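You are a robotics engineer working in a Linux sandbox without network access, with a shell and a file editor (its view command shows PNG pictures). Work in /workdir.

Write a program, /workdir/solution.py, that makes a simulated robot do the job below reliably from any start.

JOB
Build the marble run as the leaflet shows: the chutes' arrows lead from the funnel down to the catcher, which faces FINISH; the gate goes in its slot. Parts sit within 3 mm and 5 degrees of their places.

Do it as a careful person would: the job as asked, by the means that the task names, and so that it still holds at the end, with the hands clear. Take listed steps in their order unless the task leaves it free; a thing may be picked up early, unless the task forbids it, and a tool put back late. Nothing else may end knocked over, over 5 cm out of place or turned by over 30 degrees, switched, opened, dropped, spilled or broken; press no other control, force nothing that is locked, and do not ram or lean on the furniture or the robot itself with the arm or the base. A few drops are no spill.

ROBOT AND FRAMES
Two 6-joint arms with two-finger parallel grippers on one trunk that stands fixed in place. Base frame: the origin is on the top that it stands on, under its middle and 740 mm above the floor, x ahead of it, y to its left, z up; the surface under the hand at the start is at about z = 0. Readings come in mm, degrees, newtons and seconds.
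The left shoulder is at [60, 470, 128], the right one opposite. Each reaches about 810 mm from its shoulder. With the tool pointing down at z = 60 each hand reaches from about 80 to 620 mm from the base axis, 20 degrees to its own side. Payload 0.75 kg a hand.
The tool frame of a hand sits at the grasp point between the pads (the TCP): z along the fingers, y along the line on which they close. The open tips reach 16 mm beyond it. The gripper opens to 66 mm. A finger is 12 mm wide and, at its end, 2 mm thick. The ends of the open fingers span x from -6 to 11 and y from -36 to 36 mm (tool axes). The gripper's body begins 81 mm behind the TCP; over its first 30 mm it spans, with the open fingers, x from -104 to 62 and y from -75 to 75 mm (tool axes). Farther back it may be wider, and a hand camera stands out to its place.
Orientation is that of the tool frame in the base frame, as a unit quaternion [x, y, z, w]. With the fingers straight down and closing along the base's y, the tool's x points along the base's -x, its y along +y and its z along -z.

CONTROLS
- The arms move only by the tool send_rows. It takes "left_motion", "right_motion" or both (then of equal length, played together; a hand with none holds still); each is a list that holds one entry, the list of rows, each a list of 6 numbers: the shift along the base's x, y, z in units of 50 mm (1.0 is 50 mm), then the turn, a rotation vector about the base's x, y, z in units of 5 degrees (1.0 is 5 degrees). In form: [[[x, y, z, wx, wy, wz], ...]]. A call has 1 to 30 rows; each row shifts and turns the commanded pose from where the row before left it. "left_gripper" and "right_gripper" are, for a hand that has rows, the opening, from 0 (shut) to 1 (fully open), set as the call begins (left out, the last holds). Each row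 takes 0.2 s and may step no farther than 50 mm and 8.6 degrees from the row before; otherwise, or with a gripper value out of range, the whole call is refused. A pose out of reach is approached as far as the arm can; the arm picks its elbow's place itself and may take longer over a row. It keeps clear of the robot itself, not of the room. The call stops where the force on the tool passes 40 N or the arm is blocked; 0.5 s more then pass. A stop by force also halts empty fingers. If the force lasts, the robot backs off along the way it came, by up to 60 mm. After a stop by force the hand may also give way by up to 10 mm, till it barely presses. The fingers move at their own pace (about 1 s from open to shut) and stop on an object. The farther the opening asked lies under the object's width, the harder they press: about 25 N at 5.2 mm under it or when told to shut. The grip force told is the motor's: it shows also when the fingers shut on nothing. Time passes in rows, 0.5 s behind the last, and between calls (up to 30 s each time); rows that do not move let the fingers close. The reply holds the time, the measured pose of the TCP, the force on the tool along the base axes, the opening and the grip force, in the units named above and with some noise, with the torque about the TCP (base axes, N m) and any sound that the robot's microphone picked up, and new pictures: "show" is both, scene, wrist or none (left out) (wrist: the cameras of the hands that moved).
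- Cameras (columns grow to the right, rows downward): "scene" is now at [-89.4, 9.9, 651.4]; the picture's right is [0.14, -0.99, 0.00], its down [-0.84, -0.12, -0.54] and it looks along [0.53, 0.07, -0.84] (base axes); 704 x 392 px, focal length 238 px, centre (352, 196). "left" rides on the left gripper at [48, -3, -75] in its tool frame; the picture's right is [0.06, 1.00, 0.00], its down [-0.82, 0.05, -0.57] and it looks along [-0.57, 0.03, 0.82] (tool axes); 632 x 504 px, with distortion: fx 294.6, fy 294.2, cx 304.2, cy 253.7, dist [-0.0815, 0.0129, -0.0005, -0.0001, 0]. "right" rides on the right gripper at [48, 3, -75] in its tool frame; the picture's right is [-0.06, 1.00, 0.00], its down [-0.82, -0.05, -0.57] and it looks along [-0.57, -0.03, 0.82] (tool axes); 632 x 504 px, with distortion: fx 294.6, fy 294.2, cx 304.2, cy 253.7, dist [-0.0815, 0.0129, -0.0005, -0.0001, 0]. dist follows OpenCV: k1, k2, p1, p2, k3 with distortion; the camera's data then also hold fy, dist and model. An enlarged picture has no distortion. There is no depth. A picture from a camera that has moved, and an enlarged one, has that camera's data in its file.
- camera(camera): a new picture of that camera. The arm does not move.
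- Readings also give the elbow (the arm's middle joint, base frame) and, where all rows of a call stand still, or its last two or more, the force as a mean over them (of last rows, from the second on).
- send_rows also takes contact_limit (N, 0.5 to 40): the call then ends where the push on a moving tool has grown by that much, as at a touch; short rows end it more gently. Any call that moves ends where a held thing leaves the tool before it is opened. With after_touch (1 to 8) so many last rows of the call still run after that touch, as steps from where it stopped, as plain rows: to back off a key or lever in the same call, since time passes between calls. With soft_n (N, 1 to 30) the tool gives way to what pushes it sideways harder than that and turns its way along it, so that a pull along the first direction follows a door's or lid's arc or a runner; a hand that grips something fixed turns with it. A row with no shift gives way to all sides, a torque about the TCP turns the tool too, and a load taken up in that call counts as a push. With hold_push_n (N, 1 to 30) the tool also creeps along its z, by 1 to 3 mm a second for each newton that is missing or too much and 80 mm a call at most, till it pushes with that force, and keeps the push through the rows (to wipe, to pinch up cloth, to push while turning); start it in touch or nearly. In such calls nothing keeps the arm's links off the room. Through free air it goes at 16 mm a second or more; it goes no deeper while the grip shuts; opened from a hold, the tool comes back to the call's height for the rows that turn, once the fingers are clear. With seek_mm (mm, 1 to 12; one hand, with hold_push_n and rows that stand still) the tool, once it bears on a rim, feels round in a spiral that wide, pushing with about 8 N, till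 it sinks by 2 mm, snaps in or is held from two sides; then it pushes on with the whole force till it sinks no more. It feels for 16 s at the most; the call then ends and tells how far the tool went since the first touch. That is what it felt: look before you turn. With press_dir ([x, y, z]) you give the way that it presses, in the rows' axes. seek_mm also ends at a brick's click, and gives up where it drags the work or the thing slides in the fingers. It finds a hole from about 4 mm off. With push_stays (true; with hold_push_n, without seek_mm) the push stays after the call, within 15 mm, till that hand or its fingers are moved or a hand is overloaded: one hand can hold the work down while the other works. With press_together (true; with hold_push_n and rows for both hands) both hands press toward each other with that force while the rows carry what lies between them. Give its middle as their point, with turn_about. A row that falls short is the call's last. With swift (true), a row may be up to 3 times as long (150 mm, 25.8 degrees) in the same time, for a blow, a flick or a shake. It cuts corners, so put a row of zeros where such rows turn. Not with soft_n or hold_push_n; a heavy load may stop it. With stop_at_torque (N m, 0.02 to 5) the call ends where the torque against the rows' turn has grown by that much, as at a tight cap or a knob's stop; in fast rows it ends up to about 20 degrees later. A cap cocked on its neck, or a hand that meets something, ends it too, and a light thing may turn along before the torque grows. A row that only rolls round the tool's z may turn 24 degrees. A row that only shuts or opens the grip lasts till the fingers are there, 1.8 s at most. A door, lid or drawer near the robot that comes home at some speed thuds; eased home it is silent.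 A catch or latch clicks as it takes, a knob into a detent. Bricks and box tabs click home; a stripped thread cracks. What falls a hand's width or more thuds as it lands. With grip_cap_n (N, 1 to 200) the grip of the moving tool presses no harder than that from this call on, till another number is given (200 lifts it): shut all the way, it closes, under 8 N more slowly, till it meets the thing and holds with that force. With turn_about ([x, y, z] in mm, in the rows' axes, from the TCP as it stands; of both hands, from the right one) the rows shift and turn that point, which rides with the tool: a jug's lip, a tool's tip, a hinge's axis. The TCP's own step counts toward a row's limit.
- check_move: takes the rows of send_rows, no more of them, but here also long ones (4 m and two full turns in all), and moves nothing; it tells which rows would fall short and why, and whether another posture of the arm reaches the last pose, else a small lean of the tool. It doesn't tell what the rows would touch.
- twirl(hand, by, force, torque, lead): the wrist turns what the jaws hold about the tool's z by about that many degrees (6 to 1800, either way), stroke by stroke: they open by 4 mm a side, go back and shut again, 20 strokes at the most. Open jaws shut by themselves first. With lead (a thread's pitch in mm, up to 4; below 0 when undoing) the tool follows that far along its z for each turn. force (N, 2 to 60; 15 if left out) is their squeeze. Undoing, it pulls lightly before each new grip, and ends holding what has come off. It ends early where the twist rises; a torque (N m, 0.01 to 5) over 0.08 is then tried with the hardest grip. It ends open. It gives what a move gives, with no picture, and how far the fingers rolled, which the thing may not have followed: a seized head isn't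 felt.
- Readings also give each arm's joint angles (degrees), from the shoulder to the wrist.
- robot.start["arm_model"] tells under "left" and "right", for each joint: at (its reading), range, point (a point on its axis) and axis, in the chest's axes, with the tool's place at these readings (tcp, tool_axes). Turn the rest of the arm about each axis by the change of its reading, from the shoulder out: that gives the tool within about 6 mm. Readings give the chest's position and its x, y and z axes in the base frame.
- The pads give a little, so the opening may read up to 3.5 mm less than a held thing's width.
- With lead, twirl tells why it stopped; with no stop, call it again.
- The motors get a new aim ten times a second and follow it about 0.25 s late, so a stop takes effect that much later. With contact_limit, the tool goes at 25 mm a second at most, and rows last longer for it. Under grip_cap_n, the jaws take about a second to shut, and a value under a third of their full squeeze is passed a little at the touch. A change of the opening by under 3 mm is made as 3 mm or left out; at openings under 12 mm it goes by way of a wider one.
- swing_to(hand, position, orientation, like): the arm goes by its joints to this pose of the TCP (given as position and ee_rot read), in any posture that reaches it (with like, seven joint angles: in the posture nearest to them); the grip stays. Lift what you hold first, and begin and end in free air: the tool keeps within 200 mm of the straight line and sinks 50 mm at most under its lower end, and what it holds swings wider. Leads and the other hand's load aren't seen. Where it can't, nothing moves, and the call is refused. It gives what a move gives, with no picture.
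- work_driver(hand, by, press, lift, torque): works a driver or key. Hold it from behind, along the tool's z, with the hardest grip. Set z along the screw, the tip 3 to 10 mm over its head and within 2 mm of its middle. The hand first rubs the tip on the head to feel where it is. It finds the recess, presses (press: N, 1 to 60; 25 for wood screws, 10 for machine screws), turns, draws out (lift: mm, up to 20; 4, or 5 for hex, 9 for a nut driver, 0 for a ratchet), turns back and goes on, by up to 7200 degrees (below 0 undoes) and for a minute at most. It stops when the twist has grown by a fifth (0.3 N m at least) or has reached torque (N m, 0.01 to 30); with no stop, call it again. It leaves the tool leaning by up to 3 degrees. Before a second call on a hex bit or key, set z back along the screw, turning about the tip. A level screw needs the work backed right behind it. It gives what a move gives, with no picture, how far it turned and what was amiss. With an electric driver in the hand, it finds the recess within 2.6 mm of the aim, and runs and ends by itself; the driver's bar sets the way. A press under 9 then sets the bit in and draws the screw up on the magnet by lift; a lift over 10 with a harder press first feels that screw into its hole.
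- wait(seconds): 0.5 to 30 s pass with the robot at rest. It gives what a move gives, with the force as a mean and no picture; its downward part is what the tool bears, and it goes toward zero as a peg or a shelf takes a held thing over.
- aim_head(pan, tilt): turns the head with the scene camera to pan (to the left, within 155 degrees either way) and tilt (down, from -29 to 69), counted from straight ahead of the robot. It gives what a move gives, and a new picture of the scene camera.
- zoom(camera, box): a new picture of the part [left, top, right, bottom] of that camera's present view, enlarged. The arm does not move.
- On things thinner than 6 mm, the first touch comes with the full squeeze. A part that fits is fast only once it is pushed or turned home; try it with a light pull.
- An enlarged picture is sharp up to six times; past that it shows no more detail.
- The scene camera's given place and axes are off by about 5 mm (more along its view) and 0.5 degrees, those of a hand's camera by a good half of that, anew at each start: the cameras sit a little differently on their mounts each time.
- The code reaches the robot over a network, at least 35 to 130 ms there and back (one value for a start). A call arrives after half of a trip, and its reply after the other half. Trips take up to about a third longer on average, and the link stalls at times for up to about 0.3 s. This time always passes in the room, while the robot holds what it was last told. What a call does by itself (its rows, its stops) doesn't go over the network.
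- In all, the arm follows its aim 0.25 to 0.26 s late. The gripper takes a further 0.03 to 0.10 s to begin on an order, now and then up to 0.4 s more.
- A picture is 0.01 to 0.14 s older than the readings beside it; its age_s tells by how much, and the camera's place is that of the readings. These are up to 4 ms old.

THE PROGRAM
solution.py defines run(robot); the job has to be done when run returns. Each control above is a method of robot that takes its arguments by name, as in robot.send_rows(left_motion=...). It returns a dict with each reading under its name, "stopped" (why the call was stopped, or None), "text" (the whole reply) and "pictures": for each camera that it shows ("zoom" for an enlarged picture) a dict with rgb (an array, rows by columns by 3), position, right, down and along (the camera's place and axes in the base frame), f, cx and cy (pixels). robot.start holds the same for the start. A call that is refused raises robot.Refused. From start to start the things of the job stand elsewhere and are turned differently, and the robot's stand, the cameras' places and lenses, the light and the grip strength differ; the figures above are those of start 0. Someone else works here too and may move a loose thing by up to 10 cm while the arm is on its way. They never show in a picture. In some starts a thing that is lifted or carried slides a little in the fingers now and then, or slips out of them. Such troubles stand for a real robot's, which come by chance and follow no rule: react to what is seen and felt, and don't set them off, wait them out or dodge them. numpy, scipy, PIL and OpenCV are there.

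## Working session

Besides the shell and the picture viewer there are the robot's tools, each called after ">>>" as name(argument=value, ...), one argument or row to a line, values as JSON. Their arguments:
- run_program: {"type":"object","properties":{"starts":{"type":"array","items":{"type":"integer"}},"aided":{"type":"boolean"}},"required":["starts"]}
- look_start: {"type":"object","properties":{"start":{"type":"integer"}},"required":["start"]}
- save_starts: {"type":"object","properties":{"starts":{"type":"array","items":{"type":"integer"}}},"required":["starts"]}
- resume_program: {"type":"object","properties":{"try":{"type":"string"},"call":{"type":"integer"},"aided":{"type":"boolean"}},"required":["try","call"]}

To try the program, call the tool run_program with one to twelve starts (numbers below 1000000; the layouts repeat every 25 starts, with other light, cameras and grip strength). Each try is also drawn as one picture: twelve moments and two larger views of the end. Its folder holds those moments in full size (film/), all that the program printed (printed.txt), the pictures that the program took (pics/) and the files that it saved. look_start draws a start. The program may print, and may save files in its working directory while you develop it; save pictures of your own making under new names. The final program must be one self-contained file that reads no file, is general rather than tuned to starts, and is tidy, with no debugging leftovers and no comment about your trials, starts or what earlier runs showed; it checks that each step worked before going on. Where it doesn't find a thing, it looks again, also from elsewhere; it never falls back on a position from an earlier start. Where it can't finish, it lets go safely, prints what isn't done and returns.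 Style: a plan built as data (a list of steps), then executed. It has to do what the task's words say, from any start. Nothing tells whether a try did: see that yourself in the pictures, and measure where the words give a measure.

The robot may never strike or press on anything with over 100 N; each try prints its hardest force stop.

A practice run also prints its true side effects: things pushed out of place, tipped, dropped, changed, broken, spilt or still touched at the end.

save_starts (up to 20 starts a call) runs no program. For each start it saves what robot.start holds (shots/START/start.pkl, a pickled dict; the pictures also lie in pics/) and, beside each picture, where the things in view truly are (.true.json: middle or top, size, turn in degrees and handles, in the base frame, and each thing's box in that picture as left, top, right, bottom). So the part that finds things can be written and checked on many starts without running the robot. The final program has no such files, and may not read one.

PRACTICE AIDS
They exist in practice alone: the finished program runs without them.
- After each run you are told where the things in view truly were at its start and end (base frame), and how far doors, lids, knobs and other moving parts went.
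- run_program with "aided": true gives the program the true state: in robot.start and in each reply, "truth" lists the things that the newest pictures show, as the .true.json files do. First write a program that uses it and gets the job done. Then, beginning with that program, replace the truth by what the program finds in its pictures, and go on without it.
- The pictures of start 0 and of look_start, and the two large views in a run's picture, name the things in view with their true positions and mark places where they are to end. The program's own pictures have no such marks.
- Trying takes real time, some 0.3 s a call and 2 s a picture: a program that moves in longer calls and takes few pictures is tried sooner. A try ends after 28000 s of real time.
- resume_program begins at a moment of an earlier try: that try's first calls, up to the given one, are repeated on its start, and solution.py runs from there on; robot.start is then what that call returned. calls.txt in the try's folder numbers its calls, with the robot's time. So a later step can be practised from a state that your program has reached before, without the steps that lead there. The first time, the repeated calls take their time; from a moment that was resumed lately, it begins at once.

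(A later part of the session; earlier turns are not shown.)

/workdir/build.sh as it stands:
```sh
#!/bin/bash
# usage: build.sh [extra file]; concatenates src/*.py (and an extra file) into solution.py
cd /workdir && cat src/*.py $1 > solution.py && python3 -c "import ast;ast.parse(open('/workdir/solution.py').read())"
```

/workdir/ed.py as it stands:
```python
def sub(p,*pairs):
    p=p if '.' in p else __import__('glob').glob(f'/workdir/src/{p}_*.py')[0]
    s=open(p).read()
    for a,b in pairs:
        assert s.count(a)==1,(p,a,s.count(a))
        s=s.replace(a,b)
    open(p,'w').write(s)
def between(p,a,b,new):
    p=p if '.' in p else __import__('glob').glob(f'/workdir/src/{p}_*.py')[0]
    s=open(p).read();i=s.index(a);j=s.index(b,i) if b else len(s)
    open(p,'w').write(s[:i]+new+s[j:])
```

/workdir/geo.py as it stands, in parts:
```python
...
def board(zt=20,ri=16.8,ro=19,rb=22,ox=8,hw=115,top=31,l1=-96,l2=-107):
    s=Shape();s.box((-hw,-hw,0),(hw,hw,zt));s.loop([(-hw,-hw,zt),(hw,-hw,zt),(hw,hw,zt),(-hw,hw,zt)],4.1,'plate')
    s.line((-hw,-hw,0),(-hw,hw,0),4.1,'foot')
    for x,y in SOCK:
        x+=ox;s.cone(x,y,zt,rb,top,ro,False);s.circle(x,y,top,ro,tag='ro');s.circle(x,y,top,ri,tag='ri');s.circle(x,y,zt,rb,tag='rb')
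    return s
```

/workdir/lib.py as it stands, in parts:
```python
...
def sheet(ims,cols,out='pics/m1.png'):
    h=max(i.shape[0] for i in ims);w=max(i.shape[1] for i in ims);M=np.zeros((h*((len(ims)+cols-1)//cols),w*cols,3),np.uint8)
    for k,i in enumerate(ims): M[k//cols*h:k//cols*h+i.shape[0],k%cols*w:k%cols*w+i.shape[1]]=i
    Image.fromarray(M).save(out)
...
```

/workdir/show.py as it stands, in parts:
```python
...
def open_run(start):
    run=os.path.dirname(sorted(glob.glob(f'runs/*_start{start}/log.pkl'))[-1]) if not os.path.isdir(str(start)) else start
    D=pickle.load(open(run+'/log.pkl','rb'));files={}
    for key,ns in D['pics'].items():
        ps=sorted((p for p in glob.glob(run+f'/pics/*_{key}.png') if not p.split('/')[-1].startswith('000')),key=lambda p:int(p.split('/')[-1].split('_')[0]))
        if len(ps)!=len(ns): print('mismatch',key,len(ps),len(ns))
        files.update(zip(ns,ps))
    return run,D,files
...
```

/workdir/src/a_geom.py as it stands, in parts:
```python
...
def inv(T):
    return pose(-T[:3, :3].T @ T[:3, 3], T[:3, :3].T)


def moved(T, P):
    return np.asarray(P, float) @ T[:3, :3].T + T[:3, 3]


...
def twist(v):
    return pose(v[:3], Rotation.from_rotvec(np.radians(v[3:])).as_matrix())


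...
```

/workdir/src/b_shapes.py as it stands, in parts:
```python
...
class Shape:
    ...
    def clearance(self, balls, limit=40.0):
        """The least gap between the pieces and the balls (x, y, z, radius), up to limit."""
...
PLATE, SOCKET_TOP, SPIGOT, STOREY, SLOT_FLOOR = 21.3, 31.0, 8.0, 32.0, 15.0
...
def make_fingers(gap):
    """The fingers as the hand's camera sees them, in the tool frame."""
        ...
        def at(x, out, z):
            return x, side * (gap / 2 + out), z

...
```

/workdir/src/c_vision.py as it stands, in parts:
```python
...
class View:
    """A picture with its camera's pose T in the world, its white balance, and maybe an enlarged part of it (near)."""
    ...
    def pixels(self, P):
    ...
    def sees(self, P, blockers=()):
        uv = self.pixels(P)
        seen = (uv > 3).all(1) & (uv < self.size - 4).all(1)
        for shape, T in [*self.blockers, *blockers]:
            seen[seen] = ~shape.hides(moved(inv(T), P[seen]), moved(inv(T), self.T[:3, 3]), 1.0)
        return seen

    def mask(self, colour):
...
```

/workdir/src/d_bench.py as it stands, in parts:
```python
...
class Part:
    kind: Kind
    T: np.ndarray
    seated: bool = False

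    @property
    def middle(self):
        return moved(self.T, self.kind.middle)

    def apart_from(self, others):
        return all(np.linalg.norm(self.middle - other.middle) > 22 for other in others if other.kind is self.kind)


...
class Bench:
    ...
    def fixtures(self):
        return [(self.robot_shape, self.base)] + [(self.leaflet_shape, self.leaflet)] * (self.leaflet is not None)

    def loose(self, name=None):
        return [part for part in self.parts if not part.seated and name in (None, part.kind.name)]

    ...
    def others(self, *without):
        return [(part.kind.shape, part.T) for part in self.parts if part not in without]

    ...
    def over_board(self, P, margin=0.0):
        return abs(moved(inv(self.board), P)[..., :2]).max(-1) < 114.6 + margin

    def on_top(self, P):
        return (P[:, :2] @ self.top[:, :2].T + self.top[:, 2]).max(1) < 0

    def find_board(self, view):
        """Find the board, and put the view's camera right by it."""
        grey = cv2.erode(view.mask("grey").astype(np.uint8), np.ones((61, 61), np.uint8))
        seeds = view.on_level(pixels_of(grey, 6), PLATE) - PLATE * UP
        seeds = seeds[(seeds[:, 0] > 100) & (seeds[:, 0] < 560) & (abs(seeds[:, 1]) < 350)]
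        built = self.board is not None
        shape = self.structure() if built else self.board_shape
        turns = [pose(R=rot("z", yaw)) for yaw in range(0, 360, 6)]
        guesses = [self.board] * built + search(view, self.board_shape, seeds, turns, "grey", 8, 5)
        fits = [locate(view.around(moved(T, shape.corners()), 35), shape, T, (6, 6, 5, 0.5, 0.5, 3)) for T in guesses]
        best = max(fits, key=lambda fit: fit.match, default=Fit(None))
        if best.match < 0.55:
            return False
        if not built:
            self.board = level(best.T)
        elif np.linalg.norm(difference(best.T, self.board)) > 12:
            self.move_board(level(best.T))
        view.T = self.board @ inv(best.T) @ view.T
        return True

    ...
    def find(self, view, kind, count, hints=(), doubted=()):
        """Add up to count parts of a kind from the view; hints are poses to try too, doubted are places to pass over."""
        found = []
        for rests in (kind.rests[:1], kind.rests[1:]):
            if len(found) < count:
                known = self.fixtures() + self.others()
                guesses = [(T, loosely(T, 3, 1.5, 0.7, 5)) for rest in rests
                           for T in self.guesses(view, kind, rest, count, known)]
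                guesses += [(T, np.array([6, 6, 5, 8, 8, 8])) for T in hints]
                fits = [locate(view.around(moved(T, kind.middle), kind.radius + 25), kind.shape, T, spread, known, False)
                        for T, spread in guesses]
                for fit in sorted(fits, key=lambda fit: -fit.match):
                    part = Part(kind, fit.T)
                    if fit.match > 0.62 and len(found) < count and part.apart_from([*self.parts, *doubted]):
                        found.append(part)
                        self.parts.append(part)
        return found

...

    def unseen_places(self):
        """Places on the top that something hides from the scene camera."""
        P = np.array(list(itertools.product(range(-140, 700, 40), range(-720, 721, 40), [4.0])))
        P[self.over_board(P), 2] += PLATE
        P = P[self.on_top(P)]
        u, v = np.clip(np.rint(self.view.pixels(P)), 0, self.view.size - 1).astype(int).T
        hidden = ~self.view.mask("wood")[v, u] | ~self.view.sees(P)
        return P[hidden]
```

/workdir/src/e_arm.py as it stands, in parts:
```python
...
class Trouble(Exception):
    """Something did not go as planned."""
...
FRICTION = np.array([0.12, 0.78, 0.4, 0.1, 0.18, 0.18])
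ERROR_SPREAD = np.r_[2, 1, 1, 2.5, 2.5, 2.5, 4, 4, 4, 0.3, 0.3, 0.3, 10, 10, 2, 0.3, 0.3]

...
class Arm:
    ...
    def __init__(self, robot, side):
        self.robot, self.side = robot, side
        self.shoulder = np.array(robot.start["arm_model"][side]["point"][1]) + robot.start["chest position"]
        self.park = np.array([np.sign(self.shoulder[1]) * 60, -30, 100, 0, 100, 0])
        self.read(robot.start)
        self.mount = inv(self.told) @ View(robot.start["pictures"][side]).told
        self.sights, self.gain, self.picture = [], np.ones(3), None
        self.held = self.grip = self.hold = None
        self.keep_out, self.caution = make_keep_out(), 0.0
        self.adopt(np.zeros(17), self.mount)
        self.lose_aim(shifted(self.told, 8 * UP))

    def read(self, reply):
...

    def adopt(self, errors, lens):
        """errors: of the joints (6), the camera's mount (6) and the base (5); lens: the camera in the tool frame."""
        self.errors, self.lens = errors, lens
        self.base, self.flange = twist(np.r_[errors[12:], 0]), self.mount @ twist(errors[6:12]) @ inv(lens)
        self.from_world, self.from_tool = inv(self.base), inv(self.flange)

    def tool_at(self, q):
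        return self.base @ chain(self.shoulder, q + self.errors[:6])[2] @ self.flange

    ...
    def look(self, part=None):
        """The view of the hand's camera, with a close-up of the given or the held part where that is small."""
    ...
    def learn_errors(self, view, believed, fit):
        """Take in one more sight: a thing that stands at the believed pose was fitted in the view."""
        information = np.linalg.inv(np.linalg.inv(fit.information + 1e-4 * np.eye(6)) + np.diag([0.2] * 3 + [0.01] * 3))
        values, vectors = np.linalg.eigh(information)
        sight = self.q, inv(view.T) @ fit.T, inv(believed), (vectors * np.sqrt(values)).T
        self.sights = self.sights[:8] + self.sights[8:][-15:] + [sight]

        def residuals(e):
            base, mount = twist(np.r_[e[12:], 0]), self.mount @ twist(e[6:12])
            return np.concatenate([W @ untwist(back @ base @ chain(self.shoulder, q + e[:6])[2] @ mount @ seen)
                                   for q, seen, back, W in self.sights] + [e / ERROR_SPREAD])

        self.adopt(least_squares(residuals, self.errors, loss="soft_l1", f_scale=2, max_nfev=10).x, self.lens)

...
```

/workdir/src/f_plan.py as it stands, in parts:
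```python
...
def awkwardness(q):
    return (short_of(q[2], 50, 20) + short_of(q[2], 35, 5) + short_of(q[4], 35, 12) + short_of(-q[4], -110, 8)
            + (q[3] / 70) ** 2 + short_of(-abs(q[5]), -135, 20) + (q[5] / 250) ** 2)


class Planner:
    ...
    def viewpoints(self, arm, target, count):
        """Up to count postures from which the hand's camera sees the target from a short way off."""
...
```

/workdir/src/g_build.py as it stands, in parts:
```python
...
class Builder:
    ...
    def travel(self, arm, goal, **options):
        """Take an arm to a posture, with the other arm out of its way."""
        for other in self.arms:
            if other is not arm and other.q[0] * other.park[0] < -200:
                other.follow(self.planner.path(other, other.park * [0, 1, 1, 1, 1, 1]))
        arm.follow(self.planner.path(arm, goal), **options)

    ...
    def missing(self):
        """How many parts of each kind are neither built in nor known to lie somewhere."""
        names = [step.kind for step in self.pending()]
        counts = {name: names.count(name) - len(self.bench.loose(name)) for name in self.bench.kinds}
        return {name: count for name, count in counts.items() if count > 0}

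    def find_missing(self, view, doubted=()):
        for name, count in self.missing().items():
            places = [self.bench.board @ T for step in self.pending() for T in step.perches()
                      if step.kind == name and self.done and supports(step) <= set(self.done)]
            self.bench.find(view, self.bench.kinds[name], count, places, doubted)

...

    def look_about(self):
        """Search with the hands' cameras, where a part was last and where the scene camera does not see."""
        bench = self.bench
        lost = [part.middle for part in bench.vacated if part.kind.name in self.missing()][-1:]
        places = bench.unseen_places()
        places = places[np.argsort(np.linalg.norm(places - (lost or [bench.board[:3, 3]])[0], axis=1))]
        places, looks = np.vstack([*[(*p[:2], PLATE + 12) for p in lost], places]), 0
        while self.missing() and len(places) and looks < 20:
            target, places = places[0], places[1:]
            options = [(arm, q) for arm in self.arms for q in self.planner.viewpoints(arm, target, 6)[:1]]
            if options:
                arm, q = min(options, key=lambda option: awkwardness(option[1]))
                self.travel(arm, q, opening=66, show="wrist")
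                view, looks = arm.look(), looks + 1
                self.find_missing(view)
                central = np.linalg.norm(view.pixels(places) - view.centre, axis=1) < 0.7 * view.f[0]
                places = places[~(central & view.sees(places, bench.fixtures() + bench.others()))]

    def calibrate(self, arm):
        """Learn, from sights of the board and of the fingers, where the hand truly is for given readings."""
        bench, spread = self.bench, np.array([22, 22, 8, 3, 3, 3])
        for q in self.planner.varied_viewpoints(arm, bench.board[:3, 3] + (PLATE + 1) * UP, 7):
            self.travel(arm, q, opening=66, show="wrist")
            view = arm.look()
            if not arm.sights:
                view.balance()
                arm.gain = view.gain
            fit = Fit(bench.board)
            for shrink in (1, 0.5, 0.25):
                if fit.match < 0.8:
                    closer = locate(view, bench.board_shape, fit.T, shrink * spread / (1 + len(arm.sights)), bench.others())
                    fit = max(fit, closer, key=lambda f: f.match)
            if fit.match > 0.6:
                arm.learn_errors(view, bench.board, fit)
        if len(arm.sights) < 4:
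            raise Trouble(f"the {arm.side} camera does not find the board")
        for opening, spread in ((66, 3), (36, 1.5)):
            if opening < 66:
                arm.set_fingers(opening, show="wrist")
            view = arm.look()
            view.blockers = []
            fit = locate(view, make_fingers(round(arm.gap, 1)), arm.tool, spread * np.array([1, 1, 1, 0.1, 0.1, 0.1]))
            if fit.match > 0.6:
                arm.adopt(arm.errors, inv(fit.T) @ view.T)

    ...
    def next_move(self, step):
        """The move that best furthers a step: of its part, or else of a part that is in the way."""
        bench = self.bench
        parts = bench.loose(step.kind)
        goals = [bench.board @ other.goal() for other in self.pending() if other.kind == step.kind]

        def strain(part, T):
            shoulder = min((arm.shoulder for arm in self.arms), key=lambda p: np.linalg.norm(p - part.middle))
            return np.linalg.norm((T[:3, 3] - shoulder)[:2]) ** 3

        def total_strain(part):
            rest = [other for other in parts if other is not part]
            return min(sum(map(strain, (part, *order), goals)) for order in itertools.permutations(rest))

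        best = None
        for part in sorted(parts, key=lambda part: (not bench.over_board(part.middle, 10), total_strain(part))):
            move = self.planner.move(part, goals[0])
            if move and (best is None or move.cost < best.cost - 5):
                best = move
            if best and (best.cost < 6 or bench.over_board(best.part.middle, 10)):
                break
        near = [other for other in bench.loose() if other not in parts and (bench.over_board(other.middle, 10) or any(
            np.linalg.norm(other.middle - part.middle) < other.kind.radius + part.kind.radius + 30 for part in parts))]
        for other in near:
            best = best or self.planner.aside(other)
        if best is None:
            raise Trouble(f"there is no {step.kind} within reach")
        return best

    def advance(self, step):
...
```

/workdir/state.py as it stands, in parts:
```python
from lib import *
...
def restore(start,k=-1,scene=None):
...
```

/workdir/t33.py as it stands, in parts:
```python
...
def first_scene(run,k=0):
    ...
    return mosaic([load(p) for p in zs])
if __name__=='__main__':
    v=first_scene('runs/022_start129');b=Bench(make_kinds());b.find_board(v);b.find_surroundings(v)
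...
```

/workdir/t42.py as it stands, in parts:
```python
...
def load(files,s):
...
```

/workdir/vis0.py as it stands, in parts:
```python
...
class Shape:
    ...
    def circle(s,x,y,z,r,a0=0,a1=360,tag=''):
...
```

View /workdir/pics/m1.png

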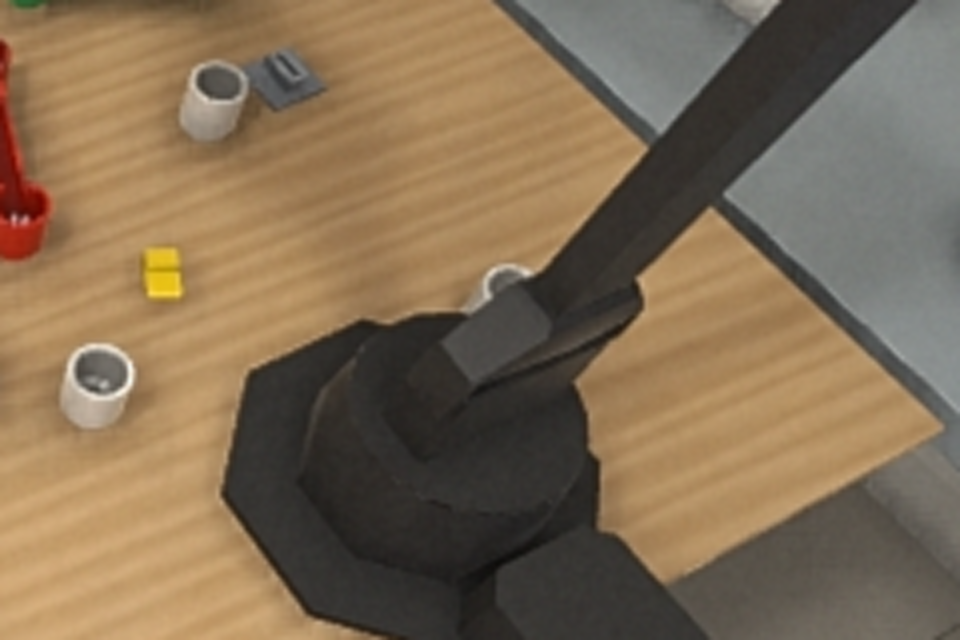

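```bash
cd /workdir && python3 - <<'EOF'
from ed import *
sub('e',('ERROR_SPREAD = np.r_[2, 1, 1, 2.5, 2.5, 2.5, 4, 4, 4,','ERROR_SPREAD = np.r_[2, 1, 1, 2.5, 2.5, 2.5, 4, 4, 7,'),
('''        self.adopt(np.zeros(17), self.mount)
''','''        self.adopt(np.zeros(17))
'''),
('''    def adopt(self, errors, lens):
        """errors: of the joints (6), the camera's mount (6) and the base (5); lens: the camera in the tool frame."""
        self.errors, self.lens = errors, lens
        self.base, self.flange = twist(np.r_[errors[12:], 0]), self.mount @ twist(errors[6:12]) @ inv(lens)
''','''    def adopt(self, errors, lens=None):
        """errors: of the joints (6), the camera's mount (6) and the base (5); lens: the camera in the fingers' frame."""
        mount = self.mount @ twist(errors[6:12])
        self.errors, self.lens = errors, mount if lens is None else lens
        self.base, self.flange = twist(np.r_[errors[12:], 0]), mount @ inv(self.lens)
'''),
('''max_nfev=10).x, self.lens)''','''max_nfev=10).x)'''),
('''        self.sights = self.sights[:8] + self.sights[8:][-15:] + [sight]
''','''        self.sights.append(sight)
'''))
sub('g',('''        for opening, spread in ((66, 3), (36, 1.5)):
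''','''        for opening, spread in ((66, 1.5), (36, 1)):
'''),
('''        counts = {name: names.count(name) - len(self.bench.loose(name)) for name in self.bench.kinds}
''','''        counts = {name: names.count(name) - sum(part.of_use for part in self.bench.loose(name)) for name in names}
'''),
('''        """How many parts of each kind are neither built in nor known to lie somewhere."""''','''        """How many parts of each kind are neither built in nor known to lie where they can be got at."""'''),
('''        if best is None:
            raise Trouble(f"there is no {step.kind} within reach")''','''        if best is None:
            for part in parts:
                part.of_use = False
            raise Trouble(f"there is no {step.kind} within reach")'''))
sub('d',('''    seated: bool = False
''','''    seated: bool = False
    of_use: bool = True
'''),
('''                    if fit.match > 0.62 and len(found) < count and part.apart_from([*self.parts, *doubted]):
''','''                    if (fit.match > 0.62 and len(found) < count and part.apart_from([*self.parts, *doubted])
                            and self.is_clear(part.middle, 3)):
'''),
('''    def find_board(self, view):''','''    def is_clear(self, p, radius):
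        """Whether a ball at p is outside the robot and the leaflet."""
        return all(shape.clearance(np.r_[moved(inv(T), p), radius][None]) > 0 for shape, T in self.fixtures())

    def find_board(self, view):'''))
between('d','    def unseen_places',None,'''    def unseen_places(self):
        """Places short of the leaflet that something hides from the scene camera, the widest patches' middles first."""
        P = np.array(list(itertools.product(np.arange(-140, self.board[0, 3] + 190, 30), range(-720, 721, 30), [10.0])))
        P[self.over_board(P), 2] += PLATE
        P = P[self.on_top(P) & [self.is_clear(p, 8) for p in P]]
        u, v = np.clip(np.rint(self.view.pixels(P)), 0, self.view.size - 1).astype(int).T
        bare = self.view.mask("wood")[v, u] | self.over_board(P, 10)
        P = P[~(bare & self.view.sees(P, self.others()))]
        width = (np.linalg.norm(P[:, None] - P, axis=2) < 65).sum(1)
        return P[np.argsort(np.linalg.norm(P - self.board[:3, 3], axis=1) - 30 * np.minimum(width, 9))]
''')
between('g','    def look_about','    def calibrate','''    def look_about(self):
        """Search with the hands' cameras, where a part was last and where the scene camera does not see."""
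        bench = self.bench
        lost = [(*part.middle[:2], PLATE + 12) for part in bench.vacated if part.kind.name in self.missing()]
        places, looks = np.vstack([*lost[-1:], bench.unseen_places()]), 0
        while self.missing() and len(places) and looks < 30:
            target, places = places[0], places[1:]
            options = [(arm, q) for arm in self.arms for q in self.planner.viewpoints(arm, target, 6)[:1]]
            if options:
                arm, q = min(options, key=lambda option: awkwardness(option[1]))
                self.travel(arm, q, opening=66, show="wrist")
                view, looks = arm.look(), looks + 1
                self.find_missing(view)
                central = np.linalg.norm(view.pixels(places) - view.centre, axis=1) < 0.7 * view.f[0]
                places = places[~(central & view.sees(places, bench.fixtures() + bench.others()))]

''')
EOF
cat > t45.py <<'EOF'
import sys,time
from state import *
exec(open('t33.py').read().split("if __name__")[0])
np.set_printoptions(precision=0,suppress=True,linewidth=200)
st=sys.argv[1];B=restore(st,0,0);bench=B.bench;run=open_run(st)[0]
v=first_scene(run);v.T=open_run(st)[1]['scenes'][0][1];bench.view=v
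t=time.time();places=bench.unseen_places();print(len(places),time.time()-t)
im=cv2.resize(v.rgb,None,fx=0.45,fy=0.45,interpolation=cv2.INTER_AREA)
for uv in v.pixels(places)*.45: cv2.circle(im,tuple(uv.astype(int)),2,(255,0,255),-1)
looks=0;skipped=0
while len(places) and looks<30:
    target,places=places[0],places[1:]
    options=[(arm,q) for arm in B.arms for q in B.planner.viewpoints(arm,target,6)[:1]]
    if not options: skipped+=1;cv2.circle(im,tuple((v.pixels(target[None])[0]*.45).astype(int)),4,(255,0,0),1);continue
    arm,q=min(options,key=lambda o:awkwardness(o[1]));looks+=1
    view=View(load('runs/025_start132/pics/000_left.png'));view.T=arm.tool_at(q)@arm.lens;view.blockers=[(make_fingers(66),arm.tool_at(q))]
    central=np.linalg.norm(view.pixels(places)-view.centre,axis=1)<0.7*view.f[0]
    seen=central&view.sees(places,bench.fixtures()+bench.others())
    for uv in v.pixels(np.vstack([target,places[seen]]))*.45: cv2.putText(im,str(looks),tuple(uv.astype(int)),0,.33,(0,255,255),1)
    print(looks,target,arm.side,q,arm.tool_at(q)[:3,3],seen.sum());places=places[~seen]
print('skipped',skipped,'left',len(places),time.time()-t)
Image.fromarray(im).save('pics/m1.png')
EOF
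python3 t45.py 132
```

```text
109 0.16727566719055176
1 [460.   0.  10.] right [ 33.  25.  72.  18.  72. -60.] [ 471. -132.  153.] 31
2 [ 310. -330.   10.] right [ 30. -29. 135.   1.  66.  28.] [ 256. -349.  140.] 3
3 [460.  30.  10.] left [-38.  12.  93. -12.  49.  73.] [437. 146. 153.] 18
4 [310. 120.  10.] left [-55.   4. 103.   2.  67.  26.] [295. 165. 140.] 1
5 [ 340. -570.   10.] right [-22. -26. 133.   1.  66.  25.] [ 290. -542.  140.] 2
6 [ 100. -600.   10.] right [-22. -29. 136. -12.  90. 104.] [ 180. -545.  146.] 4
7 [ 520. -540.   10.] right [-10.   6. 100.   1.  66.  27.] [ 466. -522.  140.] 0
8 [ 520. -510.   10.] right [ 4. 15. 79. -8. 91. 48.] [ 486. -453.  187.] 0
9 [130. 150.  10.] left [-77. -15. 123.   1.  65.  26.] [134. 197. 140.] 0
10 [ 490. -600.   10.] right [-24.  23.  76.  12.  89.  57.] [ 487. -600.  139.] 0
11 [250. 270.  10.] left [-47. -26. 132.   2.  67.  25.] [229. 313. 140.] 0
12 [-50.   0.  10.] right [113.  -6. 112. -18.  58.   1.] [ -31. -109.  164.] 1
13 [ -20. -540.   10.] right [-148.  -41.  137.   -6.   82. -121.] [ -63. -530.  166.] 1
14 [ 70. 630.  10.] left [ 72. -29. 137.  11.  84.  46.] [ 73. 638. 135.] 4
15 [-50. 420.  10.] left [-119.  -43.  134.   -4.   95.   73.] [ -1. 381. 185.] 0
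16 [-50. 540.  10.] left [146. -35. 134.   8.  89.  69.] [-72. 533. 161.] 1
skipped 27 left 0 3.0694358348846436
```

View /workdir/pics/m1.png

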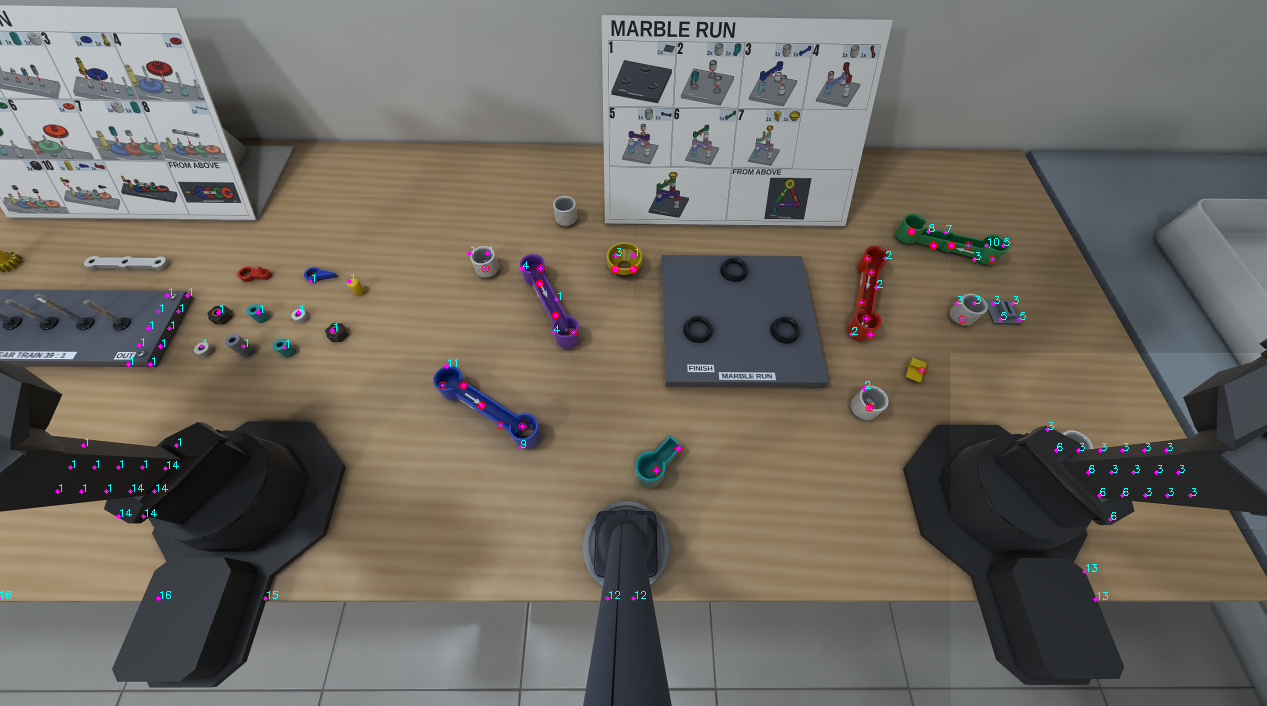

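```bash
cd /workdir && python3 - <<'EOF'
from ed import *
sub('d',('''    def is_clear(self, p, radius):
        """Whether a ball at p is outside the robot and the leaflet."""
        return all(shape.clearance(np.r_[moved(inv(T), p), radius][None]) > 0 for shape, T in self.fixtures())
''','''    def is_clear(self, p, radius, parts=()):
        """Whether a ball at p is outside the robot, the leaflet and those parts."""
        return all(shape.clearance(np.r_[moved(inv(T), p), radius][None]) > 0 for shape, T in [*self.fixtures(), *parts])
'''),('[self.is_clear(p, 8) for p in P]','[self.is_clear(p, 12, self.others()) for p in P]'))
sub('g',('''                central = np.linalg.norm(view.pixels(places) - view.centre, axis=1) < 0.7 * view.f[0]
                places = places[~(central & view.sees(places, bench.fixtures() + bench.others()))]
''','''                central = np.linalg.norm(view.pixels(places) - view.centre, axis=1) < 0.7 * view.f[0]
                close = np.linalg.norm(places - view.T[:3, 3], axis=1) < 340
                places = places[~(central & close & view.sees(places, bench.fixtures() + bench.others()))]
'''))
sub('t45.py',("seen=central&","seen=central&(np.linalg.norm(places-view.T[:3,3],axis=1)<340)&"))
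EOF
python3 t45.py 132
```

```text
66 0.4820554256439209
1 [ 100. -600.   10.] right [-22. -29. 136. -12.  90. 104.] [ 180. -545.  146.] 17
2 [ 460. -420.   10.] right [  7.  -6. 114.   1.  64.  27.] [ 403. -417.  140.] 0
3 [ 340. -570.   10.] right [-22. -26. 133.   1.  66.  25.] [ 290. -542.  140.] 5
4 [-50.   0.  10.] right [113.  -6. 112. -18.  58.   1.] [ -31. -109.  164.] 1
5 [ 520. -540.   10.] right [-10.   6. 100.   1.  66.  27.] [ 466. -522.  140.] 0
6 [250. 270.  10.] left [-47. -26. 132.   2.  67.  25.] [229. 313. 140.] 0
7 [460. 270.  10.] left [-27.   6. 100.   2.  68.  26.] [426. 303. 140.] 0
8 [ -50. -540.   10.] right [-95. -26. 134. -12.  89. 104.] [  24. -603.  146.] 0
9 [340. 510.  10.] left [  8. -26. 133.   2.  67.  25.] [293. 518. 140.] 7
10 [100. 630.  10.] left [ 61. -28. 136.  11.  84.  46.] [104. 637. 135.] 19
11 [340. 690.  10.] left [ 39. -12. 121.   2.  65.  26.] [295. 673. 140.] 3
12 [100. 720.  10.] left [ 83. -33. 137.   2.  69.  28.] [ 79. 677. 140.] 0
13 [-50. 540.  10.] left [146. -35. 134.   8.  89.  69.] [-72. 533. 161.] 1
skipped 0 left 0 1.1259081363677979
```

```bash
cd /workdir && ./build.sh devlog.py
```

```text
(no output)
```

>>> run_program(
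  starts=[132,149,151,153,155,156,157,158],
)

```text
start 132: the program ran to its end; ended at 636 s after 251 calls; force stops 0; side effects: none; picture: runs/027_start132/film.png
truly, at the start (base frame, mm): tower column middle [188.0, -333.0, 20.0], turned 131.0 degrees; tower column middle [124.0, -583.0, 20.0], turned -169.0 degrees; tower column middle [344.0, -523.0, 20.0], turned -14.0 degrees; tower column middle [543.0, 107.0, 20.0], turned -78.0 degrees; tower column middle [429.0, 228.0, 20.0], turned -168.0 degrees; marble chute middle [179.0, 189.0, 20.0], turned -122.0 degrees; marble chute middle [377.0, -377.0, 20.0], turned 161.0 degrees; marble chute middle [356.0, 119.0, 20.0], turned -153.0 degrees; marble chute middle [487.0, -541.0, 20.0], turned 70.0 degrees; marble catcher middle [106.0, -41.0, 20.0], turned -42.0 degrees; start funnel middle [437.0, 5.0, 16.0], turned 31.0 degrees; start gate middle [247.0, -422.0, 7.0], turned -27.0 degrees; crank handle middle [385.0, 425.0, 13.0], turned -90.0 degrees; output pointer middle [415.0, 493.0, 5.0], turned -90.0 degrees; short spacer middle [335.0, 500.0, 6.0], turned -90.0 degrees; thumb nut middle [305.0, 435.0, 7.0], turned -90.0 degrees
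truly, at the end (base frame, mm): tower column middle [305.0, -235.0, 43.0], turned 101.0 degrees; tower column middle [305.0, -235.0, 75.0], turned -65.0 degrees; tower column middle [417.0, -170.0, 139.0], turned 176.0 degrees; tower column middle [305.0, -105.0, 107.0], turned -3.0 degrees; marble chute middle [361.0, -137.0, 75.0], turned 150.0 degrees; marble chute middle [361.0, -202.0, 107.0], turned 30.0 degrees; marble chute middle [305.0, -169.0, 139.0], turned -90.0 degrees; marble chute middle [361.0, -137.0, 171.0], turned 150.0 degrees; marble catcher middle [288.0, -105.0, 43.0], turned 180.0 degrees; start funnel middle [417.0, -169.0, 199.0], turned 31.0 degrees; start gate middle [360.0, -137.0, 181.0], turned 150.0 degrees; short spacer middle [275.0, 620.0, 6.0], turned -90.0 degrees; long spacer middle [275.0, 560.0, 17.0], turned -90.0 degrees; thumb nut middle [335.0, 620.0, 7.0], turned -90.0 degrees; medium spacer middle [275.0, 500.0, 12.0], turned -90.0 degrees; medium spacer middle [335.0, 560.0, 12.0], turned -90.0 degrees
Trouble: the catcher is not where it was
The marble run is built.

start 149: the program ran to its end; ended at 683 s after 264 calls; force stops 0; side effects: none; picture: runs/027_start149/film.png
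truly, at the start (base frame, mm): tower column middle [102.0, -22.0, 20.0], turned -117.0 degrees; tower column middle [133.0, -334.0, 20.0], turned -103.0 degrees; tower column middle [126.0, -138.0, 20.0], turned -135.0 degrees; tower column middle [482.0, 203.0, 20.0], turned -108.0 degrees; tower column middle [343.0, 434.0, 20.0], turned 165.0 degrees; marble chute middle [356.0, 264.0, 20.0], turned 99.0 degrees; marble chute middle [344.0, -245.0, 20.0], turned 113.0 degrees; marble chute middle [255.0, 563.0, 20.0], turned 172.0 degrees; marble chute middle [563.0, -391.0, 20.0], turned -119.0 degrees; marble catcher middle [237.0, 284.0, 20.0], turned -13.0 degrees; start funnel middle [47.0, 266.0, 16.0], turned -81.0 degrees; start gate middle [425.0, -278.0, 7.0], turned 88.0 degrees; marble run board middle [335.0, 30.0, 16.0], turned -90.0 degrees; marble run leaflet middle [629.0, 30.0, 133.0], turned -90.0 degrees; gate rest middle [355.0, -395.0, 8.0], turned -90.0 degrees
truly, at the end (base frame, mm): tower column middle [418.0, 30.0, 139.0], turned 124.0 degrees; tower column middle [305.0, -35.0, 43.0], turned -112.0 degrees; tower column middle [305.0, -35.0, 75.0], turned -144.0 degrees; tower column middle [418.0, 30.0, 43.0], turned -123.0 degrees; tower column middle [305.0, 95.0, 107.0], turned 120.0 degrees; marble chute middle [361.0, 63.0, 75.0], turned 150.0 degrees; marble chute middle [361.0, -2.0, 107.0], turned 30.0 degrees; marble chute middle [305.0, 30.0, 139.0], turned -90.0 degrees; marble chute middle [361.0, 62.0, 171.0], turned 150.0 degrees; marble catcher middle [288.0, 95.0, 43.0], turned -180.0 degrees; start funnel middle [417.0, 30.0, 199.0], turned -171.0 degrees; start gate middle [361.0, 63.0, 181.0], turned -30.0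 degrees; medium spacer middle [275.0, 700.0, 12.0], turned -90.0 degrees; long spacer middle [275.0, 760.0, 17.0], turned -90.0 degrees; thumb nut middle [305.0, 635.0, 7.0], turned -90.0 degrees; short spacer middle [335.0, 700.0, 6.0], turned -90.0 degrees
The marble run is built.

start 151: the program ran to its end; ended at 571 s after 236 calls; force stops 0; side effects: none; picture: runs/027_start151/film.png
truly, at the start (base frame, mm): tower column middle [166.0, -375.0, 20.0], turned 64.0 degrees; tower column middle [476.0, -562.0, 20.0], turned -34.0 degrees; tower column middle [400.0, -542.0, 20.0], turned 163.0 degrees; tower column middle [441.0, -84.0, 20.0], turned -44.0 degrees; tower column middle [105.0, -201.0, 20.0], turned -97.0 degrees; marble chute middle [359.0, 173.0, 20.0], turned 81.0 degrees; marble chute middle [308.0, -432.0, 20.0], turned 81.0 degrees; marble chute middle [378.0, 12.0, 20.0], turned 6.0 degrees; marble chute middle [386.0, -393.0, 20.0], turned 82.0 degrees; marble catcher middle [168.0, 15.0, 20.0], turned 95.0 degrees; start funnel middle [256.0, 188.0, 16.0], turned -159.0 degrees; start gate middle [231.0, -437.0, 7.0], turned -143.0 degrees; crank handle middle [335.0, 425.0, 13.0], turned -90.0 degrees; output pointer middle [365.0, 493.0, 5.0], turned -90.0 degrees; short spacer middle [285.0, 500.0, 6.0], turned -90.0 degrees; hand crank middle [365.0, 598.0, 11.0], turned -90.0 degrees
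truly, at the end (base frame, mm): tower column middle [255.0, -235.0, 43.0], turned 65.0 degrees; tower column middle [255.0, -105.0, 107.0], turned -106.0 degrees; tower column middle [368.0, -170.0, 139.0], turned -43.0 degrees; tower column middle [255.0, -235.0, 75.0], turned -127.0 degrees; marble chute middle [311.0, -137.0, 75.0], turned 150.0 degrees; marble chute middle [311.0, -203.0, 107.0], turned 30.0 degrees; marble chute middle [255.0, -170.0, 139.0], turned -90.0 degrees; marble chute middle [312.0, -138.0, 171.0], turned 150.0 degrees; marble catcher middle [238.0, -105.0, 43.0], turned 180.0 degrees; start funnel middle [368.0, -171.0, 199.0], turned -69.0 degrees; start gate middle [311.0, -138.0, 181.0], turned -30.0 degrees; short spacer middle [225.0, 620.0, 6.0], turned -90.0 degrees; long spacer middle [225.0, 560.0, 17.0], turned -90.0 degrees; thumb nut middle [285.0, 620.0, 7.0], turned -90.0 degrees; gate rest middle [305.0, -595.0, 8.0], turned -90.0 degrees; medium spacer middle [285.0, 560.0, 12.0], turned -90.0 degrees
The marble run is built.

start 153: the program ran to its end; ended at 574 s after 227 calls; force stops 0; side effects: none; picture: runs/027_start153/film.png
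truly, at the start (base frame, mm): tower column middle [320.0, -252.0, 20.0], turned -173.0 degrees; tower column middle [390.0, -186.0, 20.0], turned 85.0 degrees; tower column middle [63.0, -324.0, 20.0], turned 165.0 degrees; tower column middle [352.0, 411.0, 20.0], turned 136.0 degrees; tower column middle [239.0, 413.0, 20.0], turned -88.0 degrees; marble chute middle [230.0, 164.0, 20.0], turned 148.0 degrees; marble chute middle [225.0, -312.0, 20.0], turned 107.0 degrees; marble chute middle [450.0, 292.0, 20.0], turned 27.0 degrees; marble chute middle [417.0, -375.0, 20.0], turned -26.0 degrees; marble catcher middle [261.0, 304.0, 20.0], turned 121.0 degrees; start funnel middle [145.0, 281.0, 16.0], turned 59.0 degrees; start gate middle [20.0, -207.0, 7.0], turned -167.0 degrees; marble run board middle [235.0, -70.0, 16.0], turned -90.0 degrees; marble run leaflet middle [527.0, -45.0, 133.0], turned -89.0 degrees; crank handle middle [285.0, 525.0, 13.0], turned -90.0 degrees; gate rest middle [255.0, -495.0, 8.0], turned -90.0 degrees
truly, at the end (base frame, mm): tower column middle [317.0, -70.0, 43.0], turned -143.0 degrees; tower column middle [205.0, -135.0, 75.0], turned -170.0 degrees; tower column middle [205.0, -135.0, 43.0], turned 148.0 degrees; tower column middle [205.0, -5.0, 107.0], turned 105.0 degrees; tower column middle [318.0, -70.0, 139.0], turned 0.0 degrees; marble chute middle [261.0, -37.0, 75.0], turned 150.0 degrees; marble chute middle [261.0, -102.0, 107.0], turned 30.0 degrees; marble chute middle [205.0, -70.0, 139.0], turned -90.0 degrees; marble chute middle [261.0, -38.0, 171.0], turned 150.0 degrees; marble catcher middle [188.0, -5.0, 43.0], turned 180.0 degrees; start funnel middle [318.0, -70.0, 199.0], turned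 -155.0 degrees; start gate middle [261.0, -38.0, 181.0], turned 150.0 degrees; long spacer middle [175.0, 660.0, 17.0], turned -90.0 degrees; medium spacer middle [175.0, 600.0, 12.0], turned -90.0 degrees; medium spacer middle [235.0, 660.0, 12.0], turned -90.0 degrees; short spacer middle [175.0, 720.0, 6.0], turned -90.0 degrees
The marble run is built.

start 155: the program ran to its end; ended at 576 s after 226 calls; force stops 0; side effects: none; picture: runs/027_start155/film.png
truly, at the start (base frame, mm): tower column middle [474.0, -233.0, 20.0], turned 46.0 degrees; tower column middle [214.0, -387.0, 20.0], turned 26.0 degrees; tower column middle [557.0, -497.0, 20.0], turned 33.0 degrees; tower column middle [250.0, 99.0, 20.0], turned 34.0 degrees; tower column middle [140.0, 343.0, 20.0], turned -119.0 degrees; marble chute middle [342.0, 231.0, 20.0], turned -87.0 degrees; marble chute middle [338.0, -328.0, 20.0], turned 122.0 degrees; marble chute middle [525.0, 193.0, 20.0], turned 122.0 degrees; marble chute middle [518.0, -401.0, 20.0], turned -24.0 degrees; marble catcher middle [162.0, 88.0, 20.0], turned 169.0 degrees; start funnel middle [333.0, 448.0, 16.0], turned 7.0 degrees; start gate middle [168.0, -242.0, 7.0], turned 167.0 degrees; marble run board middle [335.0, -70.0, 16.0], turned -90.0 degrees; marble run leaflet middle [631.0, -121.0, 133.0], turned -90.0 degrees; gate rest middle [355.0, -495.0, 8.0], turned -90.0 degrees
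truly, at the end (base frame, mm): tower column middle [418.0, -70.0, 43.0], turned 60.0 degrees; tower column middle [305.0, -135.0, 43.0], turned 41.0 degrees; tower column middle [305.0, -135.0, 75.0], turned 93.0 degrees; tower column middle [418.0, -70.0, 139.0], turned -10.0 degrees; tower column middle [305.0, -5.0, 107.0], turned 120.0 degrees; marble chute middle [361.0, -37.0, 75.0], turned 150.0 degrees; marble chute middle [361.0, -102.0, 107.0], turned 30.0 degrees; marble chute middle [305.0, -70.0, 139.0], turned -90.0 degrees; marble chute middle [361.0, -38.0, 171.0], turned 150.0 degrees; marble catcher middle [288.0, -5.0, 43.0], turned -180.0 degrees; start funnel middle [418.0, -71.0, 199.0], turned 113.0 degrees; start gate middle [362.0, -38.0, 181.0], turned -30.0 degrees; long spacer middle [275.0, 660.0, 17.0], turned -90.0 degrees; medium spacer middle [275.0, 600.0, 12.0], turned -90.0 degrees; short spacer middle [275.0, 720.0, 6.0], turned -90.0 degrees; medium spacer middle [335.0, 660.0, 12.0], turned -90.0 degrees
The marble run is built.

start 156: the program ran to its end; ended at 643 s after 267 calls; force stops 0; side effects: none; picture: runs/027_start156/film.png
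truly, at the start (base frame, mm): tower column middle [364.0, -241.0, 20.0], turned 40.0 degrees; tower column middle [204.0, -187.0, 20.0], turned -75.0 degrees; tower column middle [263.0, -449.0, 20.0], turned 85.0 degrees; tower column middle [292.0, -137.0, 20.0], turned -20.0 degrees; tower column middle [96.0, 191.0, 20.0], turned 133.0 degrees; marble chute middle [322.0, 289.0, 20.0], turned 179.0 degrees; marble chute middle [149.0, -288.0, 20.0], turned 24.0 degrees; marble chute middle [381.0, 438.0, 20.0], turned -96.0 degrees; marble chute middle [404.0, -500.0, 20.0], turned -155.0 degrees; marble catcher middle [235.0, 459.0, 20.0], turned -119.0 degrees; start funnel middle [541.0, 449.0, 16.0], turned 78.0 degrees; start gate middle [503.0, -193.0, 7.0], turned 178.0 degrees; marble run board middle [335.0, 30.0, 16.0], turned -90.0 degrees; gate rest middle [355.0, -395.0, 8.0], turned -90.0 degrees; marble run leaflet middle [587.0, 168.0, 133.0], turned -86.0 degrees
truly, at the end (base frame, mm): tower column middle [418.0, 30.0, 139.0], turned -80.0 degrees; tower column middle [418.0, 30.0, 43.0], turned 134.0 degrees; tower column middle [305.0, -35.0, 43.0], turned 130.0 degrees; tower column middle [306.0, -35.0, 75.0], turned -6.0 degrees; tower column middle [305.0, 95.0, 107.0], turned 148.0 degrees; marble chute middle [362.0, 63.0, 75.0], turned 150.0 degrees; marble chute middle [362.0, -2.0, 107.0], turned 30.0 degrees; marble chute middle [305.0, 30.0, 139.0], turned -90.0 degrees; marble chute middle [362.0, 62.0, 171.0], turned 150.0 degrees; marble catcher middle [288.0, 95.0, 43.0], turned -180.0 degrees; start funnel middle [418.0, 29.0, 199.0], turned 124.0 degrees; start gate middle [361.0, 62.0, 181.0], turned -30.0 degrees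; medium spacer middle [275.0, 700.0, 12.0], turned -90.0 degrees; long spacer middle [275.0, 760.0, 17.0], turned -90.0 degrees; thumb nut middle [305.0, 635.0, 7.0], turned -90.0 degrees; short spacer middle [335.0, 700.0, 6.0], turned -90.0 degrees
Trouble: the column is not where it was
The marble run is built.

start 157: the program ran to its end; ended at 594 s after 226 calls; force stops 0; side effects: none; picture: runs/027_start157/film.png
truly, at the start (base frame, mm): tower column middle [188.0, -333.0, 20.0], turned 131.0 degrees; tower column middle [124.0, -583.0, 20.0], turned -169.0 degrees; tower column middle [344.0, -523.0, 20.0], turned -14.0 degrees; tower column middle [543.0, 107.0, 20.0], turned -78.0 degrees; tower column middle [429.0, 228.0, 20.0], turned -168.0 degrees; marble chute middle [179.0, 189.0, 20.0], turned -122.0 degrees; marble chute middle [377.0, -377.0, 20.0], turned 161.0 degrees; marble chute middle [356.0, 119.0, 20.0], turned -153.0 degrees; marble chute middle [487.0, -541.0, 20.0], turned 70.0 degrees; marble catcher middle [106.0, -41.0, 20.0], turned -42.0 degrees; start funnel middle [437.0, 5.0, 16.0], turned 31.0 degrees; start gate middle [247.0, -422.0, 7.0], turned -27.0 degrees; crank handle middle [385.0, 425.0, 13.0], turned -90.0 degrees; output pointer middle [415.0, 493.0, 5.0], turned -90.0 degrees; short spacer middle [335.0, 500.0, 6.0], turned -90.0 degrees; thumb nut middle [305.0, 435.0, 7.0], turned -90.0 degrees
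truly, at the end (base frame, mm): tower column middle [305.0, -235.0, 43.0], turned 101.0 degrees; tower column middle [305.0, -235.0, 75.0], turned -64.0 degrees; tower column middle [305.0, -105.0, 107.0], turned -124.0 degrees; tower column middle [417.0, -170.0, 139.0], turned 103.0 degrees; marble chute middle [361.0, -137.0, 75.0], turned 150.0 degrees; marble chute middle [361.0, -202.0, 107.0], turned 30.0 degrees; marble chute middle [305.0, -170.0, 139.0], turned -90.0 degrees; marble chute middle [361.0, -137.0, 171.0], turned 150.0 degrees; marble catcher middle [288.0, -105.0, 43.0], turned -180.0 degrees; start funnel middle [417.0, -169.0, 199.0], turned -179.0 degrees; start gate middle [361.0, -137.0, 181.0], turned 150.0 degrees; short spacer middle [275.0, 620.0, 6.0], turned -90.0 degrees; long spacer middle [275.0, 560.0, 17.0], turned -90.0 degrees; thumb nut middle [335.0, 620.0, 7.0], turned -90.0 degrees; medium spacer middle [275.0, 500.0, 12.0], turned -90.0 degrees; gate rest middle [355.0, -595.0, 8.0], turned -90.0 degrees
The marble run is built.

start 158: the program ran to its end; ended at 645 s after 253 calls; force stops 0; side effects: none; picture: runs/027_start158/film.png
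truly, at the start (base frame, mm): tower column middle [518.0, -272.0, 20.0], turned 142.0 degrees; tower column middle [276.0, -247.0, 20.0], turned 173.0 degrees; tower column middle [519.0, -362.0, 20.0], turned -169.0 degrees; tower column middle [159.0, 74.0, 20.0], turned -95.0 degrees; tower column middle [438.0, 492.0, 20.0], turned -162.0 degrees; marble chute middle [401.0, 185.0, 20.0], turned 178.0 degrees; marble chute middle [274.0, -173.0, 20.0], turned 5.0 degrees; marble chute middle [524.0, 329.0, 20.0], turned 92.0 degrees; marble chute middle [417.0, -228.0, 20.0], turned 83.0 degrees; marble catcher middle [413.0, 346.0, 20.0], turned 67.0 degrees; start funnel middle [267.0, 324.0, 16.0], turned 171.0 degrees; start gate middle [148.0, -296.0, 7.0], turned -69.0 degrees; marble run board middle [335.0, 30.0, 16.0], turned -90.0 degrees; marble run leaflet middle [624.0, 14.0, 133.0], turned -88.0 degrees; gate rest middle [355.0, -395.0, 8.0], turned -90.0 degrees
truly, at the end (base frame, mm): tower column middle [306.0, -35.0, 75.0], turned -159.0 degrees; tower column middle [305.0, -35.0, 43.0], turned -173.0 degrees; tower column middle [418.0, 30.0, 43.0], turned 11.0 degrees; tower column middle [418.0, 31.0, 139.0], turned 69.0 degrees; tower column middle [305.0, 95.0, 107.0], turned 154.0 degrees; marble chute middle [362.0, 63.0, 75.0], turned 150.0 degrees; marble chute middle [362.0, -2.0, 107.0], turned 30.0 degrees; marble chute middle [305.0, 30.0, 139.0], turned -90.0 degrees; marble chute middle [361.0, 63.0, 171.0], turned 151.0 degrees; marble catcher middle [288.0, 95.0, 43.0], turned -180.0 degrees; start funnel middle [417.0, 31.0, 199.0], turned -69.0 degrees; start gate middle [360.0, 63.0, 181.0], turned -29.0 degrees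; medium spacer middle [275.0, 700.0, 12.0], turned -90.0 degrees; long spacer middle [275.0, 760.0, 17.0], turned -90.0 degrees; thumb nut middle [305.0, 635.0, 7.0], turned -90.0 degrees; short spacer middle [335.0, 700.0, 6.0], turned -90.0 degrees
The marble run is built.
```

```bash
cd /workdir; for s in 132 149 151 153 155 156 157 158; do echo "== $s"; W=150 ./L $s 'TROUBLE|STOP|SLID|NOT|REPLAN|LOW|Error|SOUND|hand search|SHORT' | head -14; done; python3 - <<'EOF'
from lib import *
from show import open_run
exec(open('t33.py').read().split("if __name__")[0])
ims=[]
for run in sorted(glob.glob('runs/02[57]_start*'))[:12]:
    run,D,files=open_run(run);v=first_scene(run);v.T=D['scenes'][0][1];L=D['scenes'][0][3]
    uv=v.pixels(moved(L,[(134,210,265),(134,-210,265),(0,-210,2),(0,210,2)])).astype(np.float32)
    H=cv2.getPerspectiveTransform(uv,np.float32([[0,0],[400,0],[400,280],[0,280]]))
    ims.append(cv2.warpPerspective(v.rgb,H,(400,280)))
sheet(ims,4)
EOF
```

```text
== 132
[ 43  135s]   hand search column 1s column(130,-576,21)
[ 45  145s]     LOW loose catcher [0.]
[ 45  145s]   hand search catcher 0s 
[ 45  145s]   TROUBLE the catcher is not where it was
[ 91  259s]   SLID [ 0.1 -0.  -4.  -0.   0.5 -0. ] gap 36.7
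[154  439s]   SLID [-2.   0.  -4.2  0.1 -1.8 -0. ] gap 21.1
== 149
[180  517s]     LOW loose gate [0.]
[180  517s]   hand search gate 1s gate(460,-247,6 t90)
[180  517s]   REPLAN
[183  528s]     LOW loose gate [0.]
[183  528s]   hand search gate 1s gate(507,-218,8 t90)
[183  528s]   REPLAN
[213  599s]   SLID [-3.6 -0.8 -0.4 -1.4  6.3  1. ] gap 19.8
[214  602s]   NOT HOME [-4.2 -0.8 16.8 -1.4  6.8  1.3]
[215  602s]     LOW sight gate 0.58 n 105 
[217  606s]   SLID [ 3.7  0.1  1.2  0.1 -6.5 -0. ] gap 19.8
== 151
== 153
[ 53  166s]   NOT SEATED [ 0.3 -0.2 -0.3 -0.2 -0.3 -4.4] 0.93
[ 94  266s]   SLID [ 0.8  0.  -3.6  0.  -3.  -0. ] gap 20.9
== 155
[ 75  224s]     LOW loose blue chute [83. 90.]
== 156
[111  314s]     LOW loose column [0.]
[111  314s]   hand search column 2s 
[111  314s]   TROUBLE the column is not where it was
== 157
[ 42  135s]   hand search column 4s 
[ 43  145s]   hand search column 1s column(136,-590,20)
[ 97  295s]     LOW loose red chute [24. 30.]
[ 97  295s]   hand search red chute 2s red(457,-373,20)
[ 97  295s]   REPLAN
[ 98  300s]     LOW loose red chute [83. 90.]
== 158
[ 83  239s]     LOW loose blue chute [2. 2.]
[ 83  239s]   hand search blue chute 2s blue(387,235,19)
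[ 83  239s]   REPLAN
```

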